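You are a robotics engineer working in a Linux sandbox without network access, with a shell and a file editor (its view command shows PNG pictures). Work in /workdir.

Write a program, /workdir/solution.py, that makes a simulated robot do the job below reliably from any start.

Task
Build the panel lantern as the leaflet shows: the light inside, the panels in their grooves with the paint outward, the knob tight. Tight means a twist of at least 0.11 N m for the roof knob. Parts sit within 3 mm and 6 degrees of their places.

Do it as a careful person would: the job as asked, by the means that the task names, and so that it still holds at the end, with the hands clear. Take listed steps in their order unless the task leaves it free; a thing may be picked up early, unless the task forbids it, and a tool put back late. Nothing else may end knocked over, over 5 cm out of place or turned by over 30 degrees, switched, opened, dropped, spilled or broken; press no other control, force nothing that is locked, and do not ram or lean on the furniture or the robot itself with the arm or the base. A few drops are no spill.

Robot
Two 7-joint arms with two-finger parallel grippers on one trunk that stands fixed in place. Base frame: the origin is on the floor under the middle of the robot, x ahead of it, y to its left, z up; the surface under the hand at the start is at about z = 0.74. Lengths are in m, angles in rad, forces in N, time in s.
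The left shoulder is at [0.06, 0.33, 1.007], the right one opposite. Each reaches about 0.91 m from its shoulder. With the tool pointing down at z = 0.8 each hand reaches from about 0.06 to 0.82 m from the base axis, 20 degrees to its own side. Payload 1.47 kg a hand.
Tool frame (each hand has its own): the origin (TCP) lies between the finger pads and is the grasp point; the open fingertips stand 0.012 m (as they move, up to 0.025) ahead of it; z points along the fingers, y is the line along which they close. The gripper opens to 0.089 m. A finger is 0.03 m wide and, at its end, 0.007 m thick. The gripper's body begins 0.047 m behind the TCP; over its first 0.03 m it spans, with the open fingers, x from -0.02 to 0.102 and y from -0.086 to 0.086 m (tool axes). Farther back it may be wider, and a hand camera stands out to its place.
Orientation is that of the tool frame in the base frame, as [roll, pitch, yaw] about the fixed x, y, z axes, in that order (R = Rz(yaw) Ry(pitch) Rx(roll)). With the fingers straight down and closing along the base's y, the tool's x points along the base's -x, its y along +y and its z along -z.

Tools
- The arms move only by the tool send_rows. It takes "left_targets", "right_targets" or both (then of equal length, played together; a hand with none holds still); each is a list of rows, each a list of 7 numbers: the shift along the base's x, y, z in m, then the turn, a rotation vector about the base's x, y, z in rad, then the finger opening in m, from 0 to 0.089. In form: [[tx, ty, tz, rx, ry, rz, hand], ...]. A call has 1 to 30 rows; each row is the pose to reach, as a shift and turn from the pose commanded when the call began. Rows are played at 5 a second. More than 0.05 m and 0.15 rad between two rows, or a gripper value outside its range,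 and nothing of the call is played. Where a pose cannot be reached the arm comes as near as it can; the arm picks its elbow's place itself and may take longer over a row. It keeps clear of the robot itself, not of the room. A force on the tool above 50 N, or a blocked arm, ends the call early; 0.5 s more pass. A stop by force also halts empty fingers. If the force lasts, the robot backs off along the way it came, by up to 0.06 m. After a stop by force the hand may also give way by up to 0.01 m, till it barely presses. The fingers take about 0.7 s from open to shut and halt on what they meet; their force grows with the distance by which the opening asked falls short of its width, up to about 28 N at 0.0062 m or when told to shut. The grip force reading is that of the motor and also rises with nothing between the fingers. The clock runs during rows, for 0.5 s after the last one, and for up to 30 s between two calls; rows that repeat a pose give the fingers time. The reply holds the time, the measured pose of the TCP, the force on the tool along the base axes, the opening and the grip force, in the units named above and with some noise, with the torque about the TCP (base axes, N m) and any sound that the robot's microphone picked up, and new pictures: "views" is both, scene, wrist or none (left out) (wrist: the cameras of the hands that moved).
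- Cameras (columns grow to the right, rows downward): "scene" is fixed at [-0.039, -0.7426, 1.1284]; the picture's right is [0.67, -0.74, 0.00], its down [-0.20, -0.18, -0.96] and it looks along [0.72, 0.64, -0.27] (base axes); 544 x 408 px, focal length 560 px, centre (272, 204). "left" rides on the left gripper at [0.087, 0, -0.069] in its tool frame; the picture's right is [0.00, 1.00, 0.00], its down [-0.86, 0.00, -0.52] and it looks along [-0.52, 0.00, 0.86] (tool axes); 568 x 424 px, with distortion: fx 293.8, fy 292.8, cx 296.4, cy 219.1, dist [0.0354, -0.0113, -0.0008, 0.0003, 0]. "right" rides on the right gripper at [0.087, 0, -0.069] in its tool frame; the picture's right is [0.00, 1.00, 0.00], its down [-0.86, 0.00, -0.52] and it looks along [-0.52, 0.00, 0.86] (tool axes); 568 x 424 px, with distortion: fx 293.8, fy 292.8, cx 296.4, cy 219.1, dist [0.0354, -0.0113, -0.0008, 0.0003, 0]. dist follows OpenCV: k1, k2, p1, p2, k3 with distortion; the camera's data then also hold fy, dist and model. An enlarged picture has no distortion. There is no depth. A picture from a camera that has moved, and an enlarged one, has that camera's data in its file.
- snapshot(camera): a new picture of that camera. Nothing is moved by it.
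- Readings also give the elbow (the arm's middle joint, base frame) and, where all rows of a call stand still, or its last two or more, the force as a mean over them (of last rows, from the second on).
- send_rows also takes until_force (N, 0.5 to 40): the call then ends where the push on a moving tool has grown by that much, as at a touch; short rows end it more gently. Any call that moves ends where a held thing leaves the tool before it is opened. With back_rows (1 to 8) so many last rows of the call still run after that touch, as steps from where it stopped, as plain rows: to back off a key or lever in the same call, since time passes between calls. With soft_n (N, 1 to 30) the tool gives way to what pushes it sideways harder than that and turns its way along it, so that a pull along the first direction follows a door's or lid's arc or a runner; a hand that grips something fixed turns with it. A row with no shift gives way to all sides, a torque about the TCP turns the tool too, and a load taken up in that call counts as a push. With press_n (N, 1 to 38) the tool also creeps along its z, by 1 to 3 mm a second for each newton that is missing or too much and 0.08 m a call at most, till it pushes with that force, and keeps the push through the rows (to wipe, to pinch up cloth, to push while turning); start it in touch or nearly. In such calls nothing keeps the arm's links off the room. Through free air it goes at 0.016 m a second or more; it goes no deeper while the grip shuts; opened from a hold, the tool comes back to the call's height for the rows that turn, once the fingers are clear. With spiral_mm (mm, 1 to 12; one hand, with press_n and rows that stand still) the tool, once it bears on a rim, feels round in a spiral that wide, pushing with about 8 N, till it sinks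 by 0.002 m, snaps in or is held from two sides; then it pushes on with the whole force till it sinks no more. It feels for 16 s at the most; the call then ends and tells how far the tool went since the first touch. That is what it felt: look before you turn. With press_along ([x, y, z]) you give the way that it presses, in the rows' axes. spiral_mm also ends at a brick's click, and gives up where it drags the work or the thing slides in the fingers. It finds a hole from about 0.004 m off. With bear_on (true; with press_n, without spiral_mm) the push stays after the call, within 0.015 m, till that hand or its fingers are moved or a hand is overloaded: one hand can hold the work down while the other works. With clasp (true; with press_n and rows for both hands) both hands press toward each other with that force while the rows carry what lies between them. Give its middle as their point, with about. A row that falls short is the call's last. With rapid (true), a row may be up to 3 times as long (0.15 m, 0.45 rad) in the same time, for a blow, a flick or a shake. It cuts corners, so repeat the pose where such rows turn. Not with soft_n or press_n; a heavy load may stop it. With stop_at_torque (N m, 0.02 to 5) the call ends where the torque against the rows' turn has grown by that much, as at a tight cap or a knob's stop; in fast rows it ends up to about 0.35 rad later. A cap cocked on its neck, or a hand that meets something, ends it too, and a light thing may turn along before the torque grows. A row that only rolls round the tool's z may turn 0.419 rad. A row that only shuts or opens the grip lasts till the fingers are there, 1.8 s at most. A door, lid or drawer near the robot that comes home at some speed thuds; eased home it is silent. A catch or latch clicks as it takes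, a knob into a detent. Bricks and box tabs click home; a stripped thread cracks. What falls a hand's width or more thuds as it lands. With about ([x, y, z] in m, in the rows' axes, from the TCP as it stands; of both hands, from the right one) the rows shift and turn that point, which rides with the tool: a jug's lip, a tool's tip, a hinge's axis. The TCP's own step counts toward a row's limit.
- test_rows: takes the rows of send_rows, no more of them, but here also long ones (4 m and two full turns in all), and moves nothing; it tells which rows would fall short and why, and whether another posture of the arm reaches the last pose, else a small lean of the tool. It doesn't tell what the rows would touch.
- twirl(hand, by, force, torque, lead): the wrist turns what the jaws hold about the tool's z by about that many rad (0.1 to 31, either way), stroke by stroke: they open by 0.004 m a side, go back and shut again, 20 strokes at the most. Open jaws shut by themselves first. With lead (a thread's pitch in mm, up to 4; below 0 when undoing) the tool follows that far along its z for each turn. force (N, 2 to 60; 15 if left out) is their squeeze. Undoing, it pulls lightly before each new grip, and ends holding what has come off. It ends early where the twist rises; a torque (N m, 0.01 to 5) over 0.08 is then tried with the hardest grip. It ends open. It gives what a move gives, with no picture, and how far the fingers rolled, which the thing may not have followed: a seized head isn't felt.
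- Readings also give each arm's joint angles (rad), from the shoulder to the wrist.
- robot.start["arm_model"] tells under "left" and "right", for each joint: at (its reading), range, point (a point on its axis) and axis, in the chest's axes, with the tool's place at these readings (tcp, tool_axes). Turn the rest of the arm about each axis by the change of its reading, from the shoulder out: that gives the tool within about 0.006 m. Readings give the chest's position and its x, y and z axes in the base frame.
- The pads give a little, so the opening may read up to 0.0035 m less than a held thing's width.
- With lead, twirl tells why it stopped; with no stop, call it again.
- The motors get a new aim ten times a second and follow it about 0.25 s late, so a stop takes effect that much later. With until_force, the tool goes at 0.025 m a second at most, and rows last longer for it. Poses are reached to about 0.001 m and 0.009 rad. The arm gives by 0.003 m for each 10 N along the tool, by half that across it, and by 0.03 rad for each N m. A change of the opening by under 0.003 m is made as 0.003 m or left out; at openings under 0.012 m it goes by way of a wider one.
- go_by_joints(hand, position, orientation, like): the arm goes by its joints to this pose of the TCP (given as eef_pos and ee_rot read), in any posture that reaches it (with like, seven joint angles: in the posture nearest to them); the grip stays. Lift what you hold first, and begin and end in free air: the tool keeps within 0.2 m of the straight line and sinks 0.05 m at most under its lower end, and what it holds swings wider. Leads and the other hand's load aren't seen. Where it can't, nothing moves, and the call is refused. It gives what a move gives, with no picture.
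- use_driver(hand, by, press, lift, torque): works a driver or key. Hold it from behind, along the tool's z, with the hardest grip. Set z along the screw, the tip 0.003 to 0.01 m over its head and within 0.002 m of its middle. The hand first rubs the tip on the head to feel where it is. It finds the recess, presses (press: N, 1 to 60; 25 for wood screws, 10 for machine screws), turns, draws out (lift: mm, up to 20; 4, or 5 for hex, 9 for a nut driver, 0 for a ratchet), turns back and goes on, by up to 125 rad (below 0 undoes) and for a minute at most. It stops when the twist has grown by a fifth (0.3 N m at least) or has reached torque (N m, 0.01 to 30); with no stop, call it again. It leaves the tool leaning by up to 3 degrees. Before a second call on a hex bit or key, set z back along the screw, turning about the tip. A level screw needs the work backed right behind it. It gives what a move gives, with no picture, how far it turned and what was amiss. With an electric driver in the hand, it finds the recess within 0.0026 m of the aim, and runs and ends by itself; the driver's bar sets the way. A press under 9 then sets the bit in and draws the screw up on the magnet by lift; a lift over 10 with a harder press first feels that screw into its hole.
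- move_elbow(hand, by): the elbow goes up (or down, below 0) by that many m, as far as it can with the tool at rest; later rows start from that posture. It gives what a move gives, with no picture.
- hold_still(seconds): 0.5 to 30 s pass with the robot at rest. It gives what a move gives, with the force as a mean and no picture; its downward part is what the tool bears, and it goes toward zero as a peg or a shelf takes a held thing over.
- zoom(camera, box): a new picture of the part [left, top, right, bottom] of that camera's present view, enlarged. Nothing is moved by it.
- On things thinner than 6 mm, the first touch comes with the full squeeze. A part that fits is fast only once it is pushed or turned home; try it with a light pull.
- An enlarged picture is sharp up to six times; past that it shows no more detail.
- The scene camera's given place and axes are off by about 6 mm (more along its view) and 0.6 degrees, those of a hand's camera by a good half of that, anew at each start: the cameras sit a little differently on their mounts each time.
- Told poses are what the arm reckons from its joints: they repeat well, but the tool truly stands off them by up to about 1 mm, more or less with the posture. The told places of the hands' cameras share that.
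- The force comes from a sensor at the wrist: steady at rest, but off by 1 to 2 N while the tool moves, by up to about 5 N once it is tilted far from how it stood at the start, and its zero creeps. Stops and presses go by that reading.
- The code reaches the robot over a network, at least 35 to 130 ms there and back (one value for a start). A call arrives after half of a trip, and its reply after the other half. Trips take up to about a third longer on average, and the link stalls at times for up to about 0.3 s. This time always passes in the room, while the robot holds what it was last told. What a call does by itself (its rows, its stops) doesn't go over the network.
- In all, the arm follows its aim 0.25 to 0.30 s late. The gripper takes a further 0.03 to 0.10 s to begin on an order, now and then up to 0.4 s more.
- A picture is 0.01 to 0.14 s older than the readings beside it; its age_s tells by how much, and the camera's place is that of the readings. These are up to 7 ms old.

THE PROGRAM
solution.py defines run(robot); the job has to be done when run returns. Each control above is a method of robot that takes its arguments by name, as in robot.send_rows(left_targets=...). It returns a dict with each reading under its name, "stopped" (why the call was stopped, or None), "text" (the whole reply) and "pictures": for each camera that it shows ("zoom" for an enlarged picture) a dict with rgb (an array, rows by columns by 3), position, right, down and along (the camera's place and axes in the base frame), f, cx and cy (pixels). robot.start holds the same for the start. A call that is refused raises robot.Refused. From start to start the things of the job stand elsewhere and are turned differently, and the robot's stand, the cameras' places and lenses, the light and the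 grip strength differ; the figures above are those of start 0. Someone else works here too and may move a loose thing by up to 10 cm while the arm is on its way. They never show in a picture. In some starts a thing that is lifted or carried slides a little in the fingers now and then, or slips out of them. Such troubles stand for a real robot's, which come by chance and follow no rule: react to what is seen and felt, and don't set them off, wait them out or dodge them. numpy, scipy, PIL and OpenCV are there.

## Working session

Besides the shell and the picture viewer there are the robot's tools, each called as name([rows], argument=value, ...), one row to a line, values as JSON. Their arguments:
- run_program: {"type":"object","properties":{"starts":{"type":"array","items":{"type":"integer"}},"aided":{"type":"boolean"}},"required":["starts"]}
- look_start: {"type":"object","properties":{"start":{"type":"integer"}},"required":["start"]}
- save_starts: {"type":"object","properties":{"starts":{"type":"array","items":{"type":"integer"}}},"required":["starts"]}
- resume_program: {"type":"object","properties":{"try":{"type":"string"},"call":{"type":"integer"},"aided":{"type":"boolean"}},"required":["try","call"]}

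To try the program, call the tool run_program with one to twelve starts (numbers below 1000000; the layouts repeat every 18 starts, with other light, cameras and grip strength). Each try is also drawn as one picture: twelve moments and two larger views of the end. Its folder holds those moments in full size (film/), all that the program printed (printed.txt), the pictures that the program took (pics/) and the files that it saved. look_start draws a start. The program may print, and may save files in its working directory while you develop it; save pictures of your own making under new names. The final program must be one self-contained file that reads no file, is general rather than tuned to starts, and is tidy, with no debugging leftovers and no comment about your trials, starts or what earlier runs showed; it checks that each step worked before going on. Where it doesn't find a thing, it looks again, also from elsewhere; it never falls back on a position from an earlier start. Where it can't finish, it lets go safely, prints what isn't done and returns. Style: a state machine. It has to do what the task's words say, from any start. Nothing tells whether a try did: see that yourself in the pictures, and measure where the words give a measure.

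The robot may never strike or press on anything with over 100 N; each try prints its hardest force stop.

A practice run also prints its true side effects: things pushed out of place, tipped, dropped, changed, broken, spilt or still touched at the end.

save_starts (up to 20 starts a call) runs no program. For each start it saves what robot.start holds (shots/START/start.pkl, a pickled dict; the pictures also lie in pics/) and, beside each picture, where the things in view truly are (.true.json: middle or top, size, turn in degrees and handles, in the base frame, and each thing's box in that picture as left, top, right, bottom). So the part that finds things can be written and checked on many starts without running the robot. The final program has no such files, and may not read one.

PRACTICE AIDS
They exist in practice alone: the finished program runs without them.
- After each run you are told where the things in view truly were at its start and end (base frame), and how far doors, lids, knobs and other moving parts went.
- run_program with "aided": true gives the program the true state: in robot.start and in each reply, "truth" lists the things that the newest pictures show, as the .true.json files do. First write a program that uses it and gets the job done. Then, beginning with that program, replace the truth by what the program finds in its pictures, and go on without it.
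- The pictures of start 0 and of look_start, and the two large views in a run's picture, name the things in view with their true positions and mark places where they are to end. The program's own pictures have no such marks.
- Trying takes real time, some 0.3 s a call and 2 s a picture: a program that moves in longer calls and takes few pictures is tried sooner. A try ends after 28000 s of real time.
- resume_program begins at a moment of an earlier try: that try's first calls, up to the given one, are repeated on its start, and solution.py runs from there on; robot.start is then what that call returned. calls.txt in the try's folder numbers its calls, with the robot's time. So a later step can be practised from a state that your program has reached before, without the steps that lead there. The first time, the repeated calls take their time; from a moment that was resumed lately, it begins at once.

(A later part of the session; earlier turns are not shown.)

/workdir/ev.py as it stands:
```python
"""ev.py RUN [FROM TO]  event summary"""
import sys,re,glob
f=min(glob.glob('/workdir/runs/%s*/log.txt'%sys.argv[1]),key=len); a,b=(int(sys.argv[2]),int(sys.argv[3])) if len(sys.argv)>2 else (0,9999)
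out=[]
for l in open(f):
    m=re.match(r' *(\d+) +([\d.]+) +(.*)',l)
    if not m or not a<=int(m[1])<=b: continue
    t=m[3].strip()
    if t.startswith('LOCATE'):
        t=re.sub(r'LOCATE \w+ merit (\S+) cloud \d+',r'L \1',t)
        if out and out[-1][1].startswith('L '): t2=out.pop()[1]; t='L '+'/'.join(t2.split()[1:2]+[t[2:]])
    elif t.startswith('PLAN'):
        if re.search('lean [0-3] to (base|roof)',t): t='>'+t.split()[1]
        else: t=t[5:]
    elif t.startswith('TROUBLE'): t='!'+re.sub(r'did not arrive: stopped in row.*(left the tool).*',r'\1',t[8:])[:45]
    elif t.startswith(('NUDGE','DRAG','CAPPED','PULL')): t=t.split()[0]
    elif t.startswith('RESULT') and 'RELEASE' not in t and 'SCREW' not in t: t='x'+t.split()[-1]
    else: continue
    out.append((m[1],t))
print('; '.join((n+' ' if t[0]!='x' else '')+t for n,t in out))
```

run_program(starts=[224,225,226,227,228,229,230,231,232,233,234,235], aided=true)

```text
start 224: the program ran to its end; ended at 1086 s after 556 calls; force stops 0; side effects: none; picture: runs/043_start224/film.png
truly, at the start (base frame, m): lantern base middle [0.664, -0.064, 0.751], turned 115.0 degrees; battery tea light middle [0.5, -0.096, 0.758], turned -17.0 degrees; grooved post middle [0.675, -0.222, 0.806], turned -86.0 degrees; grooved post middle [0.679, -0.282, 0.806], turned 94.0 degrees; grooved post middle [0.735, -0.218, 0.806], turned 4.0 degrees; grooved post middle [0.739, -0.278, 0.806], turned -176.0 degrees; poured panel middle [0.572, 0.19, 0.792], turned -120.0 degrees; poured panel middle [0.613, 0.167, 0.792], turned -120.0 degrees; poured panel middle [0.65, 0.145, 0.792], turned -120.0 degrees; poured panel middle [0.691, 0.122, 0.792], turned -120.0 degrees; lantern roof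 middle [0.548, -0.361, 0.76], turned -119.0 degrees; roof knob middle [0.816, -0.411, 0.754], turned 58.0 degrees; slotted block middle [0.632, 0.156, 0.751], turned -120.0 degrees; post block middle [0.707, -0.25, 0.752], turned -86.0 degrees
truly, at the end (base frame, m): lantern base middle [0.607, -0.007, 0.751], turned 111.0 degrees; grooved post middle [0.551, 0.018, 0.806], turned -69.0 degrees; grooved post middle [0.632, 0.049, 0.806], turned -159.0 degrees; grooved post middle [0.662, -0.032, 0.806], turned 111.0 degrees; grooved post middle [0.581, -0.062, 0.806], turned 21.0 degrees; poured panel middle [0.591, 0.034, 0.806], turned -159.0 degrees; poured panel middle [0.566, -0.021, 0.806], turned -70.0 degrees; poured panel middle [0.621, -0.047, 0.806], turned 20.0 degrees; poured panel middle [0.647, 0.009, 0.806], turned 110.0 degrees; lantern roof middle [0.607, -0.007, 0.872], turned -69.0 degrees; roof knob middle [0.607, -0.007, 0.895], turned 86.0 degrees
ALIGN: forced drop
ALIGN: forced drop
PICK: the knob is not where it was
ALIGN: forced drop
The lantern is built.

start 225: the program ran to its end; ended at 1404 s after 711 calls; force stops 0; side effects: none; picture: runs/043_start225/film.png
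truly, at the start (base frame, m): lantern base middle [0.629, -0.02, 0.751], turned -168.0 degrees; battery tea light middle [0.479, 0.265, 0.758], turned -89.0 degrees; grooved post middle [0.608, -0.225, 0.806], turned -79.0 degrees; grooved post middle [0.619, -0.284, 0.806], turned 101.0 degrees; grooved post middle [0.667, -0.214, 0.806], turned 11.0 degrees; grooved post middle [0.678, -0.273, 0.806], turned -169.0 degrees; poured panel middle [0.576, 0.14, 0.792], turned -67.0 degrees; poured panel middle [0.62, 0.158, 0.792], turned -67.0 degrees; poured panel middle [0.659, 0.175, 0.792], turned -67.0 degrees; poured panel middle [0.703, 0.193, 0.792], turned -67.0 degrees; lantern roof middle [0.489, -0.316, 0.76], turned 93.0 degrees; roof knob middle [0.663, -0.399, 0.754], turned -88.0 degrees; slotted block middle [0.64, 0.166, 0.751], turned -67.0 degrees; post block middle [0.643, -0.249, 0.752], turned -79.0 degrees; lantern leaflet middle [0.898, 0.036, 0.873], turned -91.0 degrees
truly, at the end (base frame, m): lantern base middle [0.594, -0.055, 0.751], turned -171.0 degrees; battery tea light middle [0.595, -0.054, 0.774], turned -135.0 degrees; grooved post middle [0.631, -0.006, 0.806], turned -171.0 degrees; grooved post middle [0.545, -0.019, 0.806], turned -81.0 degrees; grooved post middle [0.558, -0.104, 0.806], turned 9.0 degrees; grooved post middle [0.643, -0.091, 0.806], turned 99.0 degrees; poured panel middle [0.589, -0.012, 0.806], turned -172.0 degrees; poured panel middle [0.552, -0.061, 0.806], turned -82.0 degrees; poured panel middle [0.601, -0.098, 0.806], turned 8.0 degrees; poured panel middle [0.637, -0.049, 0.806], turned 99.0 degrees; lantern roof middle [0.594, -0.056, 0.872], turned 98.0 degrees; roof knob middle [0.594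, -0.056, 0.895], turned -80.0 degrees
ALIGN: forced drop
ALIGN: forced drop
ALIGN: forced drop
ALIGN: forced drop
The lantern is built.

start 226: the program ran to its end; ended at 1314 s after 618 calls; force stops 0; side effects: none; picture: runs/043_start226/film.png
truly, at the start (base frame, m): lantern base middle [0.652, -0.023, 0.751], turned -109.0 degrees; battery tea light middle [0.478, 0.125, 0.758], turned -147.0 degrees; grooved post middle [0.66, -0.208, 0.806], turned -85.0 degrees; grooved post middle [0.665, -0.268, 0.806], turned 95.0 degrees; grooved post middle [0.72, -0.203, 0.806], turned 5.0 degrees; grooved post middle [0.725, -0.263, 0.806], turned -175.0 degrees; poured panel middle [0.595, 0.15, 0.792], turned -98.0 degrees; poured panel middle [0.642, 0.143, 0.792], turned -98.0 degrees; poured panel middle [0.685, 0.137, 0.792], turned -98.0 degrees; poured panel middle [0.731, 0.13, 0.792], turned -98.0 degrees; lantern roof middle [0.521, -0.246, 0.76], turned 16.0 degrees; roof knob middle [0.753, -0.35, 0.754], turned 25.0 degrees; slotted block middle [0.663, 0.14, 0.751], turned -98.0 degrees
truly, at the end (base frame, m): lantern base middle [0.597, 0.005, 0.751], turned -113.0 degrees; battery tea light middle [0.597, 0.006, 0.774], turned -144.0 degrees; grooved post middle [0.575, 0.061, 0.806], turned -113.0 degrees; grooved post middle [0.654, 0.027, 0.806], turned 157.0 degrees; grooved post middle [0.619, -0.052, 0.806], turned 66.0 degrees; grooved post middle [0.541, -0.017, 0.806], turned -24.0 degrees; poured panel middle [0.615, 0.044, 0.806], turned 157.0 degrees; poured panel middle [0.558, 0.023, 0.806], turned -114.0 degrees; poured panel middle [0.58, -0.035, 0.806], turned -23.0 degrees; poured panel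 middle [0.637, -0.012, 0.806], turned 66.0 degrees; lantern roof middle [0.597, 0.005, 0.872], turned 67.0 degrees; roof knob middle [0.597, 0.005, 0.895], turned 62.0 degrees
ALIGN: forced drop
ALIGN: forced drop
PICK: the right hand did not arrive: stopped in row 4 (right hand): the held thing left the tool; the commanded pose is now the measured one
The lantern is built.

start 227: the program ran to its end; ended at 1663 s after 794 calls; force stops 0; side effects: none; picture: runs/043_start227/film.png
truly, at the start (base frame, m): lantern base middle [0.55, 0.006, 0.751], turned -79.0 degrees; battery tea light middle [0.59, 0.259, 0.758], turned 178.0 degrees; grooved post middle [0.657, -0.17, 0.806], turned -88.0 degrees; grooved post middle [0.659, -0.23, 0.806], turned 92.0 degrees; grooved post middle [0.717, -0.168, 0.806], turned 2.0 degrees; grooved post middle [0.719, -0.228, 0.806], turned -178.0 degrees; poured panel middle [0.504, 0.166, 0.792], turned -94.0 degrees; poured panel middle [0.551, 0.163, 0.792], turned -94.0 degrees; poured panel middle [0.593, 0.16, 0.792], turned -94.0 degrees; poured panel middle [0.641, 0.157, 0.792], turned -94.0 degrees; lantern roof middle [0.571, -0.392, 0.76], turned 5.0 degrees; roof knob middle [0.658, -0.093, 0.754], turned 75.0 degrees; slotted block middle [0.572, 0.162, 0.751], turned -94.0 degrees; post block middle [0.688, -0.199, 0.752], turned -88.0 degrees
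truly, at the end (base frame, m): lantern base middle [0.501, -0.11, 0.751], turned -82.0 degrees; battery tea light middle [0.501, -0.109, 0.774], turned 126.0 degrees; grooved post middle [0.453, -0.073, 0.806], turned -82.0 degrees; grooved post middle [0.538, -0.062, 0.806], turned -172.0 degrees; grooved post middle [0.549, -0.147, 0.806], turned 98.0 degrees; grooved post middle [0.464, -0.159, 0.806], turned 8.0 degrees; poured panel middle [0.458, -0.116, 0.806], turned -83.0 degrees; poured panel middle [0.496, -0.067, 0.806], turned -172.0 degrees; poured panel middle [0.507, -0.153, 0.806], turned 8.0 degrees; poured panel middle [0.544, -0.105, 0.806], turned 97.0 degrees; lantern roof middle [0.501, -0.11, 0.872], turned 7.0 degrees; roof knob middle [0.501, -0.11, 0.895], turned 14.0 degrees
ALIGN: forced drop
ALIGN: forced drop
ALIGN: forced drop
ALIGN: forced drop
ALIGN: the right hand lost what it held
ALIGN: the right hand did not arrive: stopped in row 4 (right hand): the held thing left the tool; the commanded pose is now the measured one
The lantern is built.

start 228: the program ran to its end; ended at 1230 s after 653 calls; force stops 0; side effects: none; picture: runs/043_start228/film.png
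truly, at the start (base frame, m): lantern base middle [0.651, -0.071, 0.751], turned -82.0 degrees; battery tea light middle [0.524, 0.01, 0.758], turned -82.0 degrees; grooved post middle [0.721, -0.196, 0.806], turned -93.0 degrees; grooved post middle [0.718, -0.256, 0.806], turned 87.0 degrees; grooved post middle [0.781, -0.2, 0.806], turned -3.0 degrees; grooved post middle [0.778, -0.259, 0.806], turned 177.0 degrees; poured panel middle [0.613, 0.136, 0.792], turned -117.0 degrees; poured panel middle [0.655, 0.115, 0.792], turned -117.0 degrees; poured panel middle [0.693, 0.096, 0.792], turned -117.0 degrees; poured panel middle [0.735, 0.075, 0.792], turned -117.0 degrees; lantern roof middle [0.559, -0.419, 0.76], turned -123.0 degrees; roof knob middle [0.743, -0.412, 0.754], turned -36.0 degrees
truly, at the end (base frame, m): lantern base middle [0.593, -0.037, 0.751], turned -76.0 degrees; grooved post middle [0.541, -0.006, 0.806], turned -75.0 degrees; grooved post middle [0.625, 0.015, 0.806], turned -166.0 degrees; grooved post middle [0.645, -0.068, 0.806], turned 104.0 degrees; grooved post middle [0.562, -0.089, 0.806], turned 14.0 degrees; poured panel middle [0.582, 0.005, 0.806], turned -166.0 degrees; poured panel middle [0.551, -0.048, 0.806], turned -76.0 degrees; poured panel middle [0.603, -0.079, 0.806], turned 14.0 degrees; poured panel middle [0.635, -0.027, 0.806], turned 104.0 degrees; lantern roof middle [0.593, -0.037, 0.872], turned -76.0 degrees; roof knob middle [0.593, -0.037, 0.895], turned -23.0 degrees
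ALIGN: forced drop
ALIGN: forced drop
ALIGN: forced drop
ALIGN: forced drop
The lantern is built.

start 229: the program ran to its end; ended at 1315 s after 653 calls; force stops 0; side effects: none; picture: runs/043_start229/film.png
truly, at the start (base frame, m): lantern base middle [0.567, -0.204, 0.751], turned -20.0 degrees; battery tea light middle [0.611, 0.225, 0.758], turned 18.0 degrees; grooved post middle [0.699, -0.232, 0.806], turned -81.0 degrees; grooved post middle [0.709, -0.292, 0.806], turned 99.0 degrees; grooved post middle [0.758, -0.223, 0.806], turned 9.0 degrees; grooved post middle [0.768, -0.282, 0.806], turned -171.0 degrees; poured panel middle [0.607, 0.113, 0.792], turned -122.0 degrees; poured panel middle [0.646, 0.087, 0.792], turned -122.0 degrees; poured panel middle [0.683, 0.064, 0.792], turned -122.0 degrees; poured panel middle [0.723, 0.039, 0.792], turned -122.0 degrees; lantern roof middle [0.613, -0.47, 0.76], turned 7.0 degrees; roof knob middle [0.619, -0.33, 0.754], turned -112.0 degrees; slotted block middle [0.665, 0.076, 0.751], turned -122.0 degrees
truly, at the end (base frame, m): lantern base middle [0.548, -0.076, 0.751], turned -7.0 degrees; battery tea light middle [0.548, -0.076, 0.774], turned -20.0 degrees; grooved post middle [0.597, -0.039, 0.806], turned 173.0 degrees; grooved post middle [0.511, -0.028, 0.806], turned -97.0 degrees; grooved post middle [0.5, -0.113, 0.806], turned -7.0 degrees; grooved post middle [0.585, -0.124, 0.806], turned 83.0 degrees; poured panel middle [0.554, -0.033, 0.806], turned 173.0 degrees; poured panel middle [0.506, -0.07, 0.806], turned -98.0 degrees; poured panel middle [0.543, -0.119, 0.806], turned -8.0 degrees; poured panel middle [0.591, -0.082, 0.806],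 turned 82.0 degrees; lantern roof middle [0.549, -0.076, 0.872], turned -8.0 degrees; roof knob middle [0.549, -0.076, 0.895], turned -90.0 degrees
ALIGN: forced drop
ALIGN: forced drop
ALIGN: forced drop
The lantern is built.

start 230: the program ran to its end; ended at 1288 s after 613 calls; force stops 0; side effects: none; picture: runs/043_start230/film.png
truly, at the start (base frame, m): lantern base middle [0.508, -0.018, 0.751], turned 83.0 degrees; battery tea light middle [0.69, -0.009, 0.758], turned 163.0 degrees; grooved post middle [0.627, -0.076, 0.806], turned -98.0 degrees; grooved post middle [0.619, -0.135, 0.806], turned 82.0 degrees; grooved post middle [0.686, -0.084, 0.806], turned -8.0 degrees; grooved post middle [0.678, -0.143, 0.806], turned 172.0 degrees; poured panel middle [0.518, 0.204, 0.792], turned -106.0 degrees; poured panel middle [0.563, 0.191, 0.792], turned -106.0 degrees; poured panel middle [0.604, 0.18, 0.792], turned -106.0 degrees; poured panel middle [0.65, 0.167, 0.792], turned -106.0 degrees; lantern roof middle [0.496, -0.192, 0.76], turned -89.0 degrees; roof knob middle [0.759, -0.339, 0.754], turned 71.0 degrees; slotted block middle [0.584, 0.186, 0.751], turned -106.0 degrees; post block middle [0.652, -0.11, 0.752], turned -98.0 degrees
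truly, at the end (base frame, m): lantern base middle [0.508, -0.019, 0.751], turned 83.0 degrees; battery tea light middle [0.508, -0.019, 0.774], turned -74.0 degrees; grooved post middle [0.471, 0.029, 0.806], turned -97.0 degrees; grooved post middle [0.556, 0.018, 0.806], turned 173.0 degrees; grooved post middle [0.545, -0.067, 0.806], turned 83.0 degrees; grooved post middle [0.46, -0.057, 0.806], turned -7.0 degrees; poured panel middle [0.514, 0.024, 0.806], turned 172.0 degrees; poured panel middle [0.465, -0.013, 0.806], turned -97.0 degrees; poured panel middle [0.503, -0.062, 0.806], turned -7.0 degrees; poured panel middle [0.551, -0.025, 0.806], turned 83.0 degrees; lantern roof middle [0.508, -0.019, 0.872], turned -96.0 degrees; roof knob middle [0.508, -0.019, 0.895], turned 95.0 degrees
ALIGN: forced drop
ALIGN: forced drop
ALIGN: forced drop
ALIGN: forced drop
The lantern is built.

start 231: the program ran to its end; ended at 1950 s after 961 calls; force stops 0; side effects: none; picture: runs/043_start231/film.png
truly, at the start (base frame, m): lantern base middle [0.584, -0.095, 0.751], turned -10.0 degrees; battery tea light middle [0.622, 0.224, 0.758], turned 94.0 degrees; grooved post middle [0.659, -0.229, 0.806], turned -87.0 degrees; grooved post middle [0.662, -0.288, 0.806], turned 93.0 degrees; grooved post middle [0.719, -0.225, 0.806], turned 3.0 degrees; grooved post middle [0.722, -0.285, 0.806], turned -177.0 degrees; poured panel middle [0.5, 0.067, 0.792], turned -87.0 degrees; poured panel middle [0.547, 0.07, 0.792], turned -87.0 degrees; poured panel middle [0.59, 0.073, 0.792], turned -87.0 degrees; poured panel middle [0.637, 0.075, 0.792], turned -87.0 degrees; lantern roof middle [0.53, -0.348, 0.76], turned -139.0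 degrees; roof knob middle [0.708, -0.352, 0.754], turned -92.0 degrees; slotted block middle [0.569, 0.071, 0.751], turned -87.0 degrees; post block middle [0.69, -0.257, 0.752], turned -87.0 degrees
truly, at the end (base frame, m): lantern base middle [0.551, -0.072, 0.751], turned -7.0 degrees; battery tea light middle [0.55, -0.072, 0.774], turned 87.0 degrees; grooved post middle [0.513, -0.024, 0.806], turned -97.0 degrees; grooved post middle [0.599, -0.034, 0.806], turned 173.0 degrees; grooved post middle [0.588, -0.119, 0.806], turned 83.0 degrees; grooved post middle [0.503, -0.109, 0.806], turned -7.0 degrees; poured panel middle [0.556, -0.029, 0.806], turned 173.0 degrees; poured panel middle [0.508, -0.066, 0.806], turned -97.0 degrees; poured panel middle [0.546, -0.114, 0.806], turned -7.0 degrees; poured panel middle [0.594, -0.077, 0.806], turned 83.0 degrees; lantern roof middle [0.538, -0.229, 0.759], turned 173.0 degrees; roof knob middle [0.708, -0.352, 0.754], turned -92.0 degrees
ALIGN: forced drop
ALIGN: forced drop
ALIGN: the left hand does not reach where it should
ALIGN: forced drop
Not done: the roof, the knob.

start 232: the program ran to its end; ended at 973 s after 451 calls; force stops 0; side effects: none; picture: runs/043_start232/film.png
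truly, at the start (base frame, m): lantern base middle [0.538, 0.01, 0.751], turned -92.0 degrees; battery tea light middle [0.497, 0.18, 0.758], turned 86.0 degrees; grooved post middle [0.595, -0.169, 0.806], turned -91.0 degrees; grooved post middle [0.594, -0.229, 0.806], turned 89.0 degrees; grooved post middle [0.655, -0.17, 0.806], turned -1.0 degrees; grooved post middle [0.654, -0.23, 0.806], turned 179.0 degrees; poured panel middle [0.586, 0.154, 0.792], turned -87.0 degrees; poured panel middle [0.633, 0.157, 0.792], turned -87.0 degrees; poured panel middle [0.676, 0.159, 0.792], turned -87.0 degrees; poured panel middle [0.723, 0.162, 0.792], turned -87.0 degrees; lantern roof middle [0.69, -0.438, 0.76], turned -140.0 degrees; roof knob middle [0.527, -0.343, 0.754], turned -169.0 degrees; slotted block middle [0.655, 0.158, 0.751], turned -87.0 degrees
truly, at the end (base frame, m): lantern base middle [0.537, 0.008, 0.751], turned -90.0 degrees; battery tea light middle [0.537, 0.007, 0.774], turned 55.0 degrees; grooved post middle [0.494, 0.051, 0.806], turned -90.0 degrees; grooved post middle [0.58, 0.051, 0.806], turned -180.0 degrees; grooved post middle [0.58, -0.035, 0.806], turned 90.0 degrees; grooved post middle [0.494, -0.035, 0.806], turned 0.0 degrees; poured panel middle [0.538, 0.051, 0.806], turned 180.0 degrees; poured panel middle [0.494, 0.008, 0.806], turned -91.0 degrees; poured panel middle [0.537, -0.035, 0.806], turned -1.0 degrees; poured panel middle [0.58, 0.008, 0.806], turned 90.0 degrees; lantern roof middle [0.537, 0.008, 0.872], turned -90.0 degrees; roof knob middle [0.537, 0.008, 0.895], turned -141.0 degrees
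ALIGN: forced drop
ALIGN: forced drop
The lantern is built.

start 233: the program ran to its end; ended at 1591 s after 842 calls; force stops 0; side effects: none; picture: runs/043_start233/film.png
truly, at the start (base frame, m): lantern base middle [0.64, -0.065, 0.751], turned 141.0 degrees; battery tea light middle [0.492, 0.015, 0.758], turned 73.0 degrees; grooved post middle [0.664, -0.227, 0.806], turned -116.0 degrees; grooved post middle [0.638, -0.281, 0.806], turned 64.0 degrees; grooved post middle [0.718, -0.253, 0.806], turned -26.0 degrees; grooved post middle [0.692, -0.307, 0.806], turned 154.0 degrees; poured panel middle [0.573, 0.098, 0.792], turned -72.0 degrees; poured panel middle [0.618, 0.112, 0.792], turned -72.0 degrees; poured panel middle [0.658, 0.125, 0.792], turned -72.0 degrees; poured panel middle [0.703, 0.14, 0.792], turned -72.0 degrees; lantern roof middle [0.502, -0.364, 0.76], turned 43.0 degrees; roof knob middle [0.695, -0.388, 0.754], turned 4.0 degrees; slotted block middle [0.638, 0.119, 0.751], turned -72.0 degrees
truly, at the end (base frame, m): lantern base middle [0.56, -0.058, 0.751], turned 126.0 degrees; battery tea light middle [0.559, -0.057, 0.774], turned 48.0 degrees; grooved post middle [0.57, 0.002, 0.806], turned -144.0 degrees; grooved post middle [0.62, -0.068, 0.806], turned 125.0 degrees; grooved post middle [0.55, -0.118, 0.806], turned 35.0 degrees; grooved post middle [0.5, -0.047, 0.806], turned -54.0 degrees; poured panel middle [0.595, -0.033, 0.806], turned 126.0 degrees; poured panel middle [0.535, -0.023, 0.806], turned -144.0 degrees; poured panel middle [0.525, -0.082, 0.806], turned -55.0 degrees; poured panel middle [0.585, -0.093, 0.806], turned 35.0 degrees; lantern roof middle [0.561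, -0.058, 0.872], turned 126.0 degrees; roof knob middle [0.561, -0.058, 0.895], turned 41.0 degrees
CHOOSE: the grooves of a post are not seen
ALIGN: forced drop
ALIGN: the right hand did not arrive: stopped in row 9 (right hand): the held thing left the tool; the commanded pose is now the measured one
ALIGN: forced drop
ALIGN: forced drop
ALIGN: forced drop
The lantern is built.

start 234: the program ran to its end; ended at 807 s after 438 calls; force stops 0; side effects: none; picture: runs/043_start234/film.png
truly, at the start (base frame, m): lantern base middle [0.704, -0.036, 0.751], turned 178.0 degrees; battery tea light middle [0.614, 0.244, 0.758], turned 39.0 degrees; grooved post middle [0.673, -0.194, 0.806], turned -82.0 degrees; grooved post middle [0.681, -0.253, 0.806], turned 98.0 degrees; grooved post middle [0.733, -0.186, 0.806], turned 8.0 degrees; grooved post middle [0.741, -0.245, 0.806], turned -172.0 degrees; poured panel middle [0.537, 0.118, 0.792], turned -81.0 degrees; poured panel middle [0.584, 0.126, 0.792], turned -81.0 degrees; poured panel middle [0.626, 0.133, 0.792], turned -81.0 degrees; poured panel middle [0.673, 0.14, 0.792], turned -81.0 degrees; lantern roof middle [0.657, -0.386, 0.76], turned 26.0 degrees; roof knob middle [0.549, -0.041, 0.754], turned -74.0 degrees; slotted block middle [0.605, 0.129, 0.751], turned -81.0 degrees; post block middle [0.707, -0.22, 0.752], turned -82.0 degrees
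truly, at the end (base frame, m): lantern base middle [0.589, -0.021, 0.751], turned 176.0 degrees; battery tea light middle [0.589, -0.021, 0.774], turned 34.0 degrees; grooved post middle [0.549, 0.025, 0.806], turned -94.0 degrees; grooved post middle [0.635, 0.018, 0.806], turned 176.0 degrees; grooved post middle [0.629, -0.067, 0.806], turned 86.0 degrees; grooved post middle [0.543, -0.061, 0.806], turned -4.0 degrees; poured panel middle [0.565, 0.113, 0.796], turned -80.0 degrees; poured panel middle [0.588, 0.126, 0.792], turned -81.0 degrees; poured panel middle [0.627, 0.133, 0.792], turned -81.0 degrees; poured panel middle [0.671, 0.14, 0.792], turned -81.0 degrees; lantern roof middle [0.657, -0.386, 0.76], turned 26.0 degrees; roof knob middle [0.48, -0.141, 0.754], turned -74.0 degrees
ALIGN: forced drop
ALIGN: forced drop
PICK: the panel is not where it was
PICK: the panel is not where it was
PICK: the panel is not where it was
CHOOSE: the paint of a panel is not seen
CHOOSE: the paint of a panel is not seen
CHOOSE: the paint of a panel is not seen
CHOOSE: the paint of a panel is not seen
CHOOSE: the paint of a panel is not seen
CHOOSE: the paint of a panel is not seen
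Not done: panel 1, panel 2, panel 3, panel 4, the roof, the knob.

start 235: the program ran to its end; ended at 1182 s after 583 calls; force stops 0; side effects: none; picture: runs/043_start235/film.png
truly, at the start (base frame, m): lantern base middle [0.645, -0.109, 0.751], turned 6.0 degrees; battery tea light middle [0.755, 0.22, 0.758], turned 136.0 degrees; grooved post middle [0.673, -0.253, 0.806], turned -84.0 degrees; grooved post middle [0.679, -0.313, 0.806], turned 96.0 degrees; grooved post middle [0.733, -0.247, 0.806], turned 6.0 degrees; grooved post middle [0.739, -0.307, 0.806], turned -174.0 degrees; poured panel middle [0.541, 0.066, 0.792], turned -83.0 degrees; poured panel middle [0.588, 0.072, 0.792], turned -83.0 degrees; poured panel middle [0.63, 0.077, 0.792], turned -83.0 degrees; poured panel middle [0.677, 0.083, 0.792], turned -83.0 degrees; lantern roof middle [0.556, -0.303, 0.76], turned -7.0 degrees; roof knob middle [0.699, -0.471, 0.754], turned -43.0 degrees; slotted block middle [0.609, 0.075, 0.751], turned -83.0 degrees
truly, at the end (base frame, m): lantern base middle [0.573, -0.066, 0.751], turned 11.0 degrees; battery tea light middle [0.573, -0.065, 0.774], turned 87.0 degrees; grooved post middle [0.607, -0.015, 0.806], turned -169.0 degrees; grooved post middle [0.523, -0.032, 0.806], turned -79.0 degrees; grooved post middle [0.539, -0.117, 0.806], turned 11.0 degrees; grooved post middle [0.624, -0.1, 0.806], turned 102.0 degrees; poured panel middle [0.565, -0.024, 0.806], turned -168.0 degrees; poured panel middle [0.531, -0.074, 0.806], turned -79.0 degrees; poured panel middle [0.581, -0.108, 0.806], turned 12.0 degrees; poured panel middle [0.616, -0.057, 0.806], turned 101.0 degrees; lantern roof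 middle [0.573, -0.065, 0.872], turned 11.0 degrees; roof knob middle [0.573, -0.065, 0.895], turned -32.0 degrees
ALIGN: forced drop
ALIGN: forced drop
ALIGN: forced drop
The lantern is built.
```

```bash
cd /workdir; ls; wc src/*; python3 ev.py 043_start231 | tail -60
```

```text
build.py
chk.py
dev
ev.py
lg.py
mont.py
pics
rs.py
runs
shots
solution.py
src
start0
tr.py
   187    843   5768 src/10_geometry.py
   248   1945  12695 src/20_shapes.py
   274   1918  15162 src/30_vision.py
    96    724   5453 src/35_stereo.py
   227   1314  11199 src/40_arm.py
   138    953   7785 src/50_bench.py
   335   2918  22244 src/60_plan.py
   652   3758  33701 src/70_job.py
  2157  14373 114007 total
28 DRAG; 40 >light; 75 L 0.66/0.71 mid 621 223 759 lean 0 T 0.3 -0.2 -0.9 y-0 t0; 77 >light; 105 >post; 139 >post; x12.4; x13.1; x13.6; 221 >post; 249 >post; 281 >panel; 309 >panel; 361 >panel; 386 >panel; 421 L 0.80/0.81 mid 585 71 764 lean 89 T 0.3 0.5 0.2 y-0 t90; 423 panel lean 89 to hand left then base w 75 ov 26; 447 !the left hand does not reach where it should; 489 >roof; 524 L 0.42/0.71 mid 559 -250 760 lean 152 T 0.0 -0.4 -0.6 y-0 t152; 524 NUDGE; 558 L 0.74/0.75 mid 530 -252 760 lean 152 T 0.3 -0.1 -0.6 y-0 t152; 558 NUDGE; 594 L 0.77/0.80 mid 542 -233 760 lean 152 T 0.1 -0.0 -0.6 y-0 t152; 594 NUDGE; 627 L 0.76/0.79 mid 518 -217 760 lean 152 T 0.2 -0.1 -0.6 y-0 t152; 627 NUDGE; 659 L 0.76/0.83 mid 497 -229 760 lean 152 T -0.1 -0.4 -0.6 y0 t152; 659 NUDGE; 692 L 0.75/0.75 mid 525 -232 760 lean 152 T 0.6 -0.3 -0.6 y-0 t152; 692 NUDGE; 726 L 0.71/0.77 mid 499 -232 760 lean 152 T 0.3 -0.4 -0.6 y-0 t152; 726 NUDGE; 759 L 0.73/0.80 mid 529 -233 760 lean 152 T 0.2 -0.1 -0.6 y-1 t152; 759 NUDGE; 796 L 0.73/0.77 mid 503 -224 760 lean 152 T -0.0 0.1 -0.6 y0 t152; 796 NUDGE; 829 L 0.76/0.77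 mid 534 -226 760 lean 152 T 0.4 -0.3 -0.6 y0 t152; 829 NUDGE; 862 L 0.78/0.82 mid 505 -226 760 lean 152 T -0.1 -0.6 -0.6 y0 t152; 862 NUDGE; 895 L 0.78/0.80 mid 536 -228 760 lean 152 T 0.6 0.1 -0.6 y-0 t152; 895 NUDGE; 927 L 0.74/0.80 mid 509 -227 760 lean 152 T 0.3 0.1 -0.6 y0 t152; 927 NUDGE; 960 L 0.72/0.79 mid 538 -229 760 lean 152 T -0.3 -0.3 -0.6 y-1 t152
```

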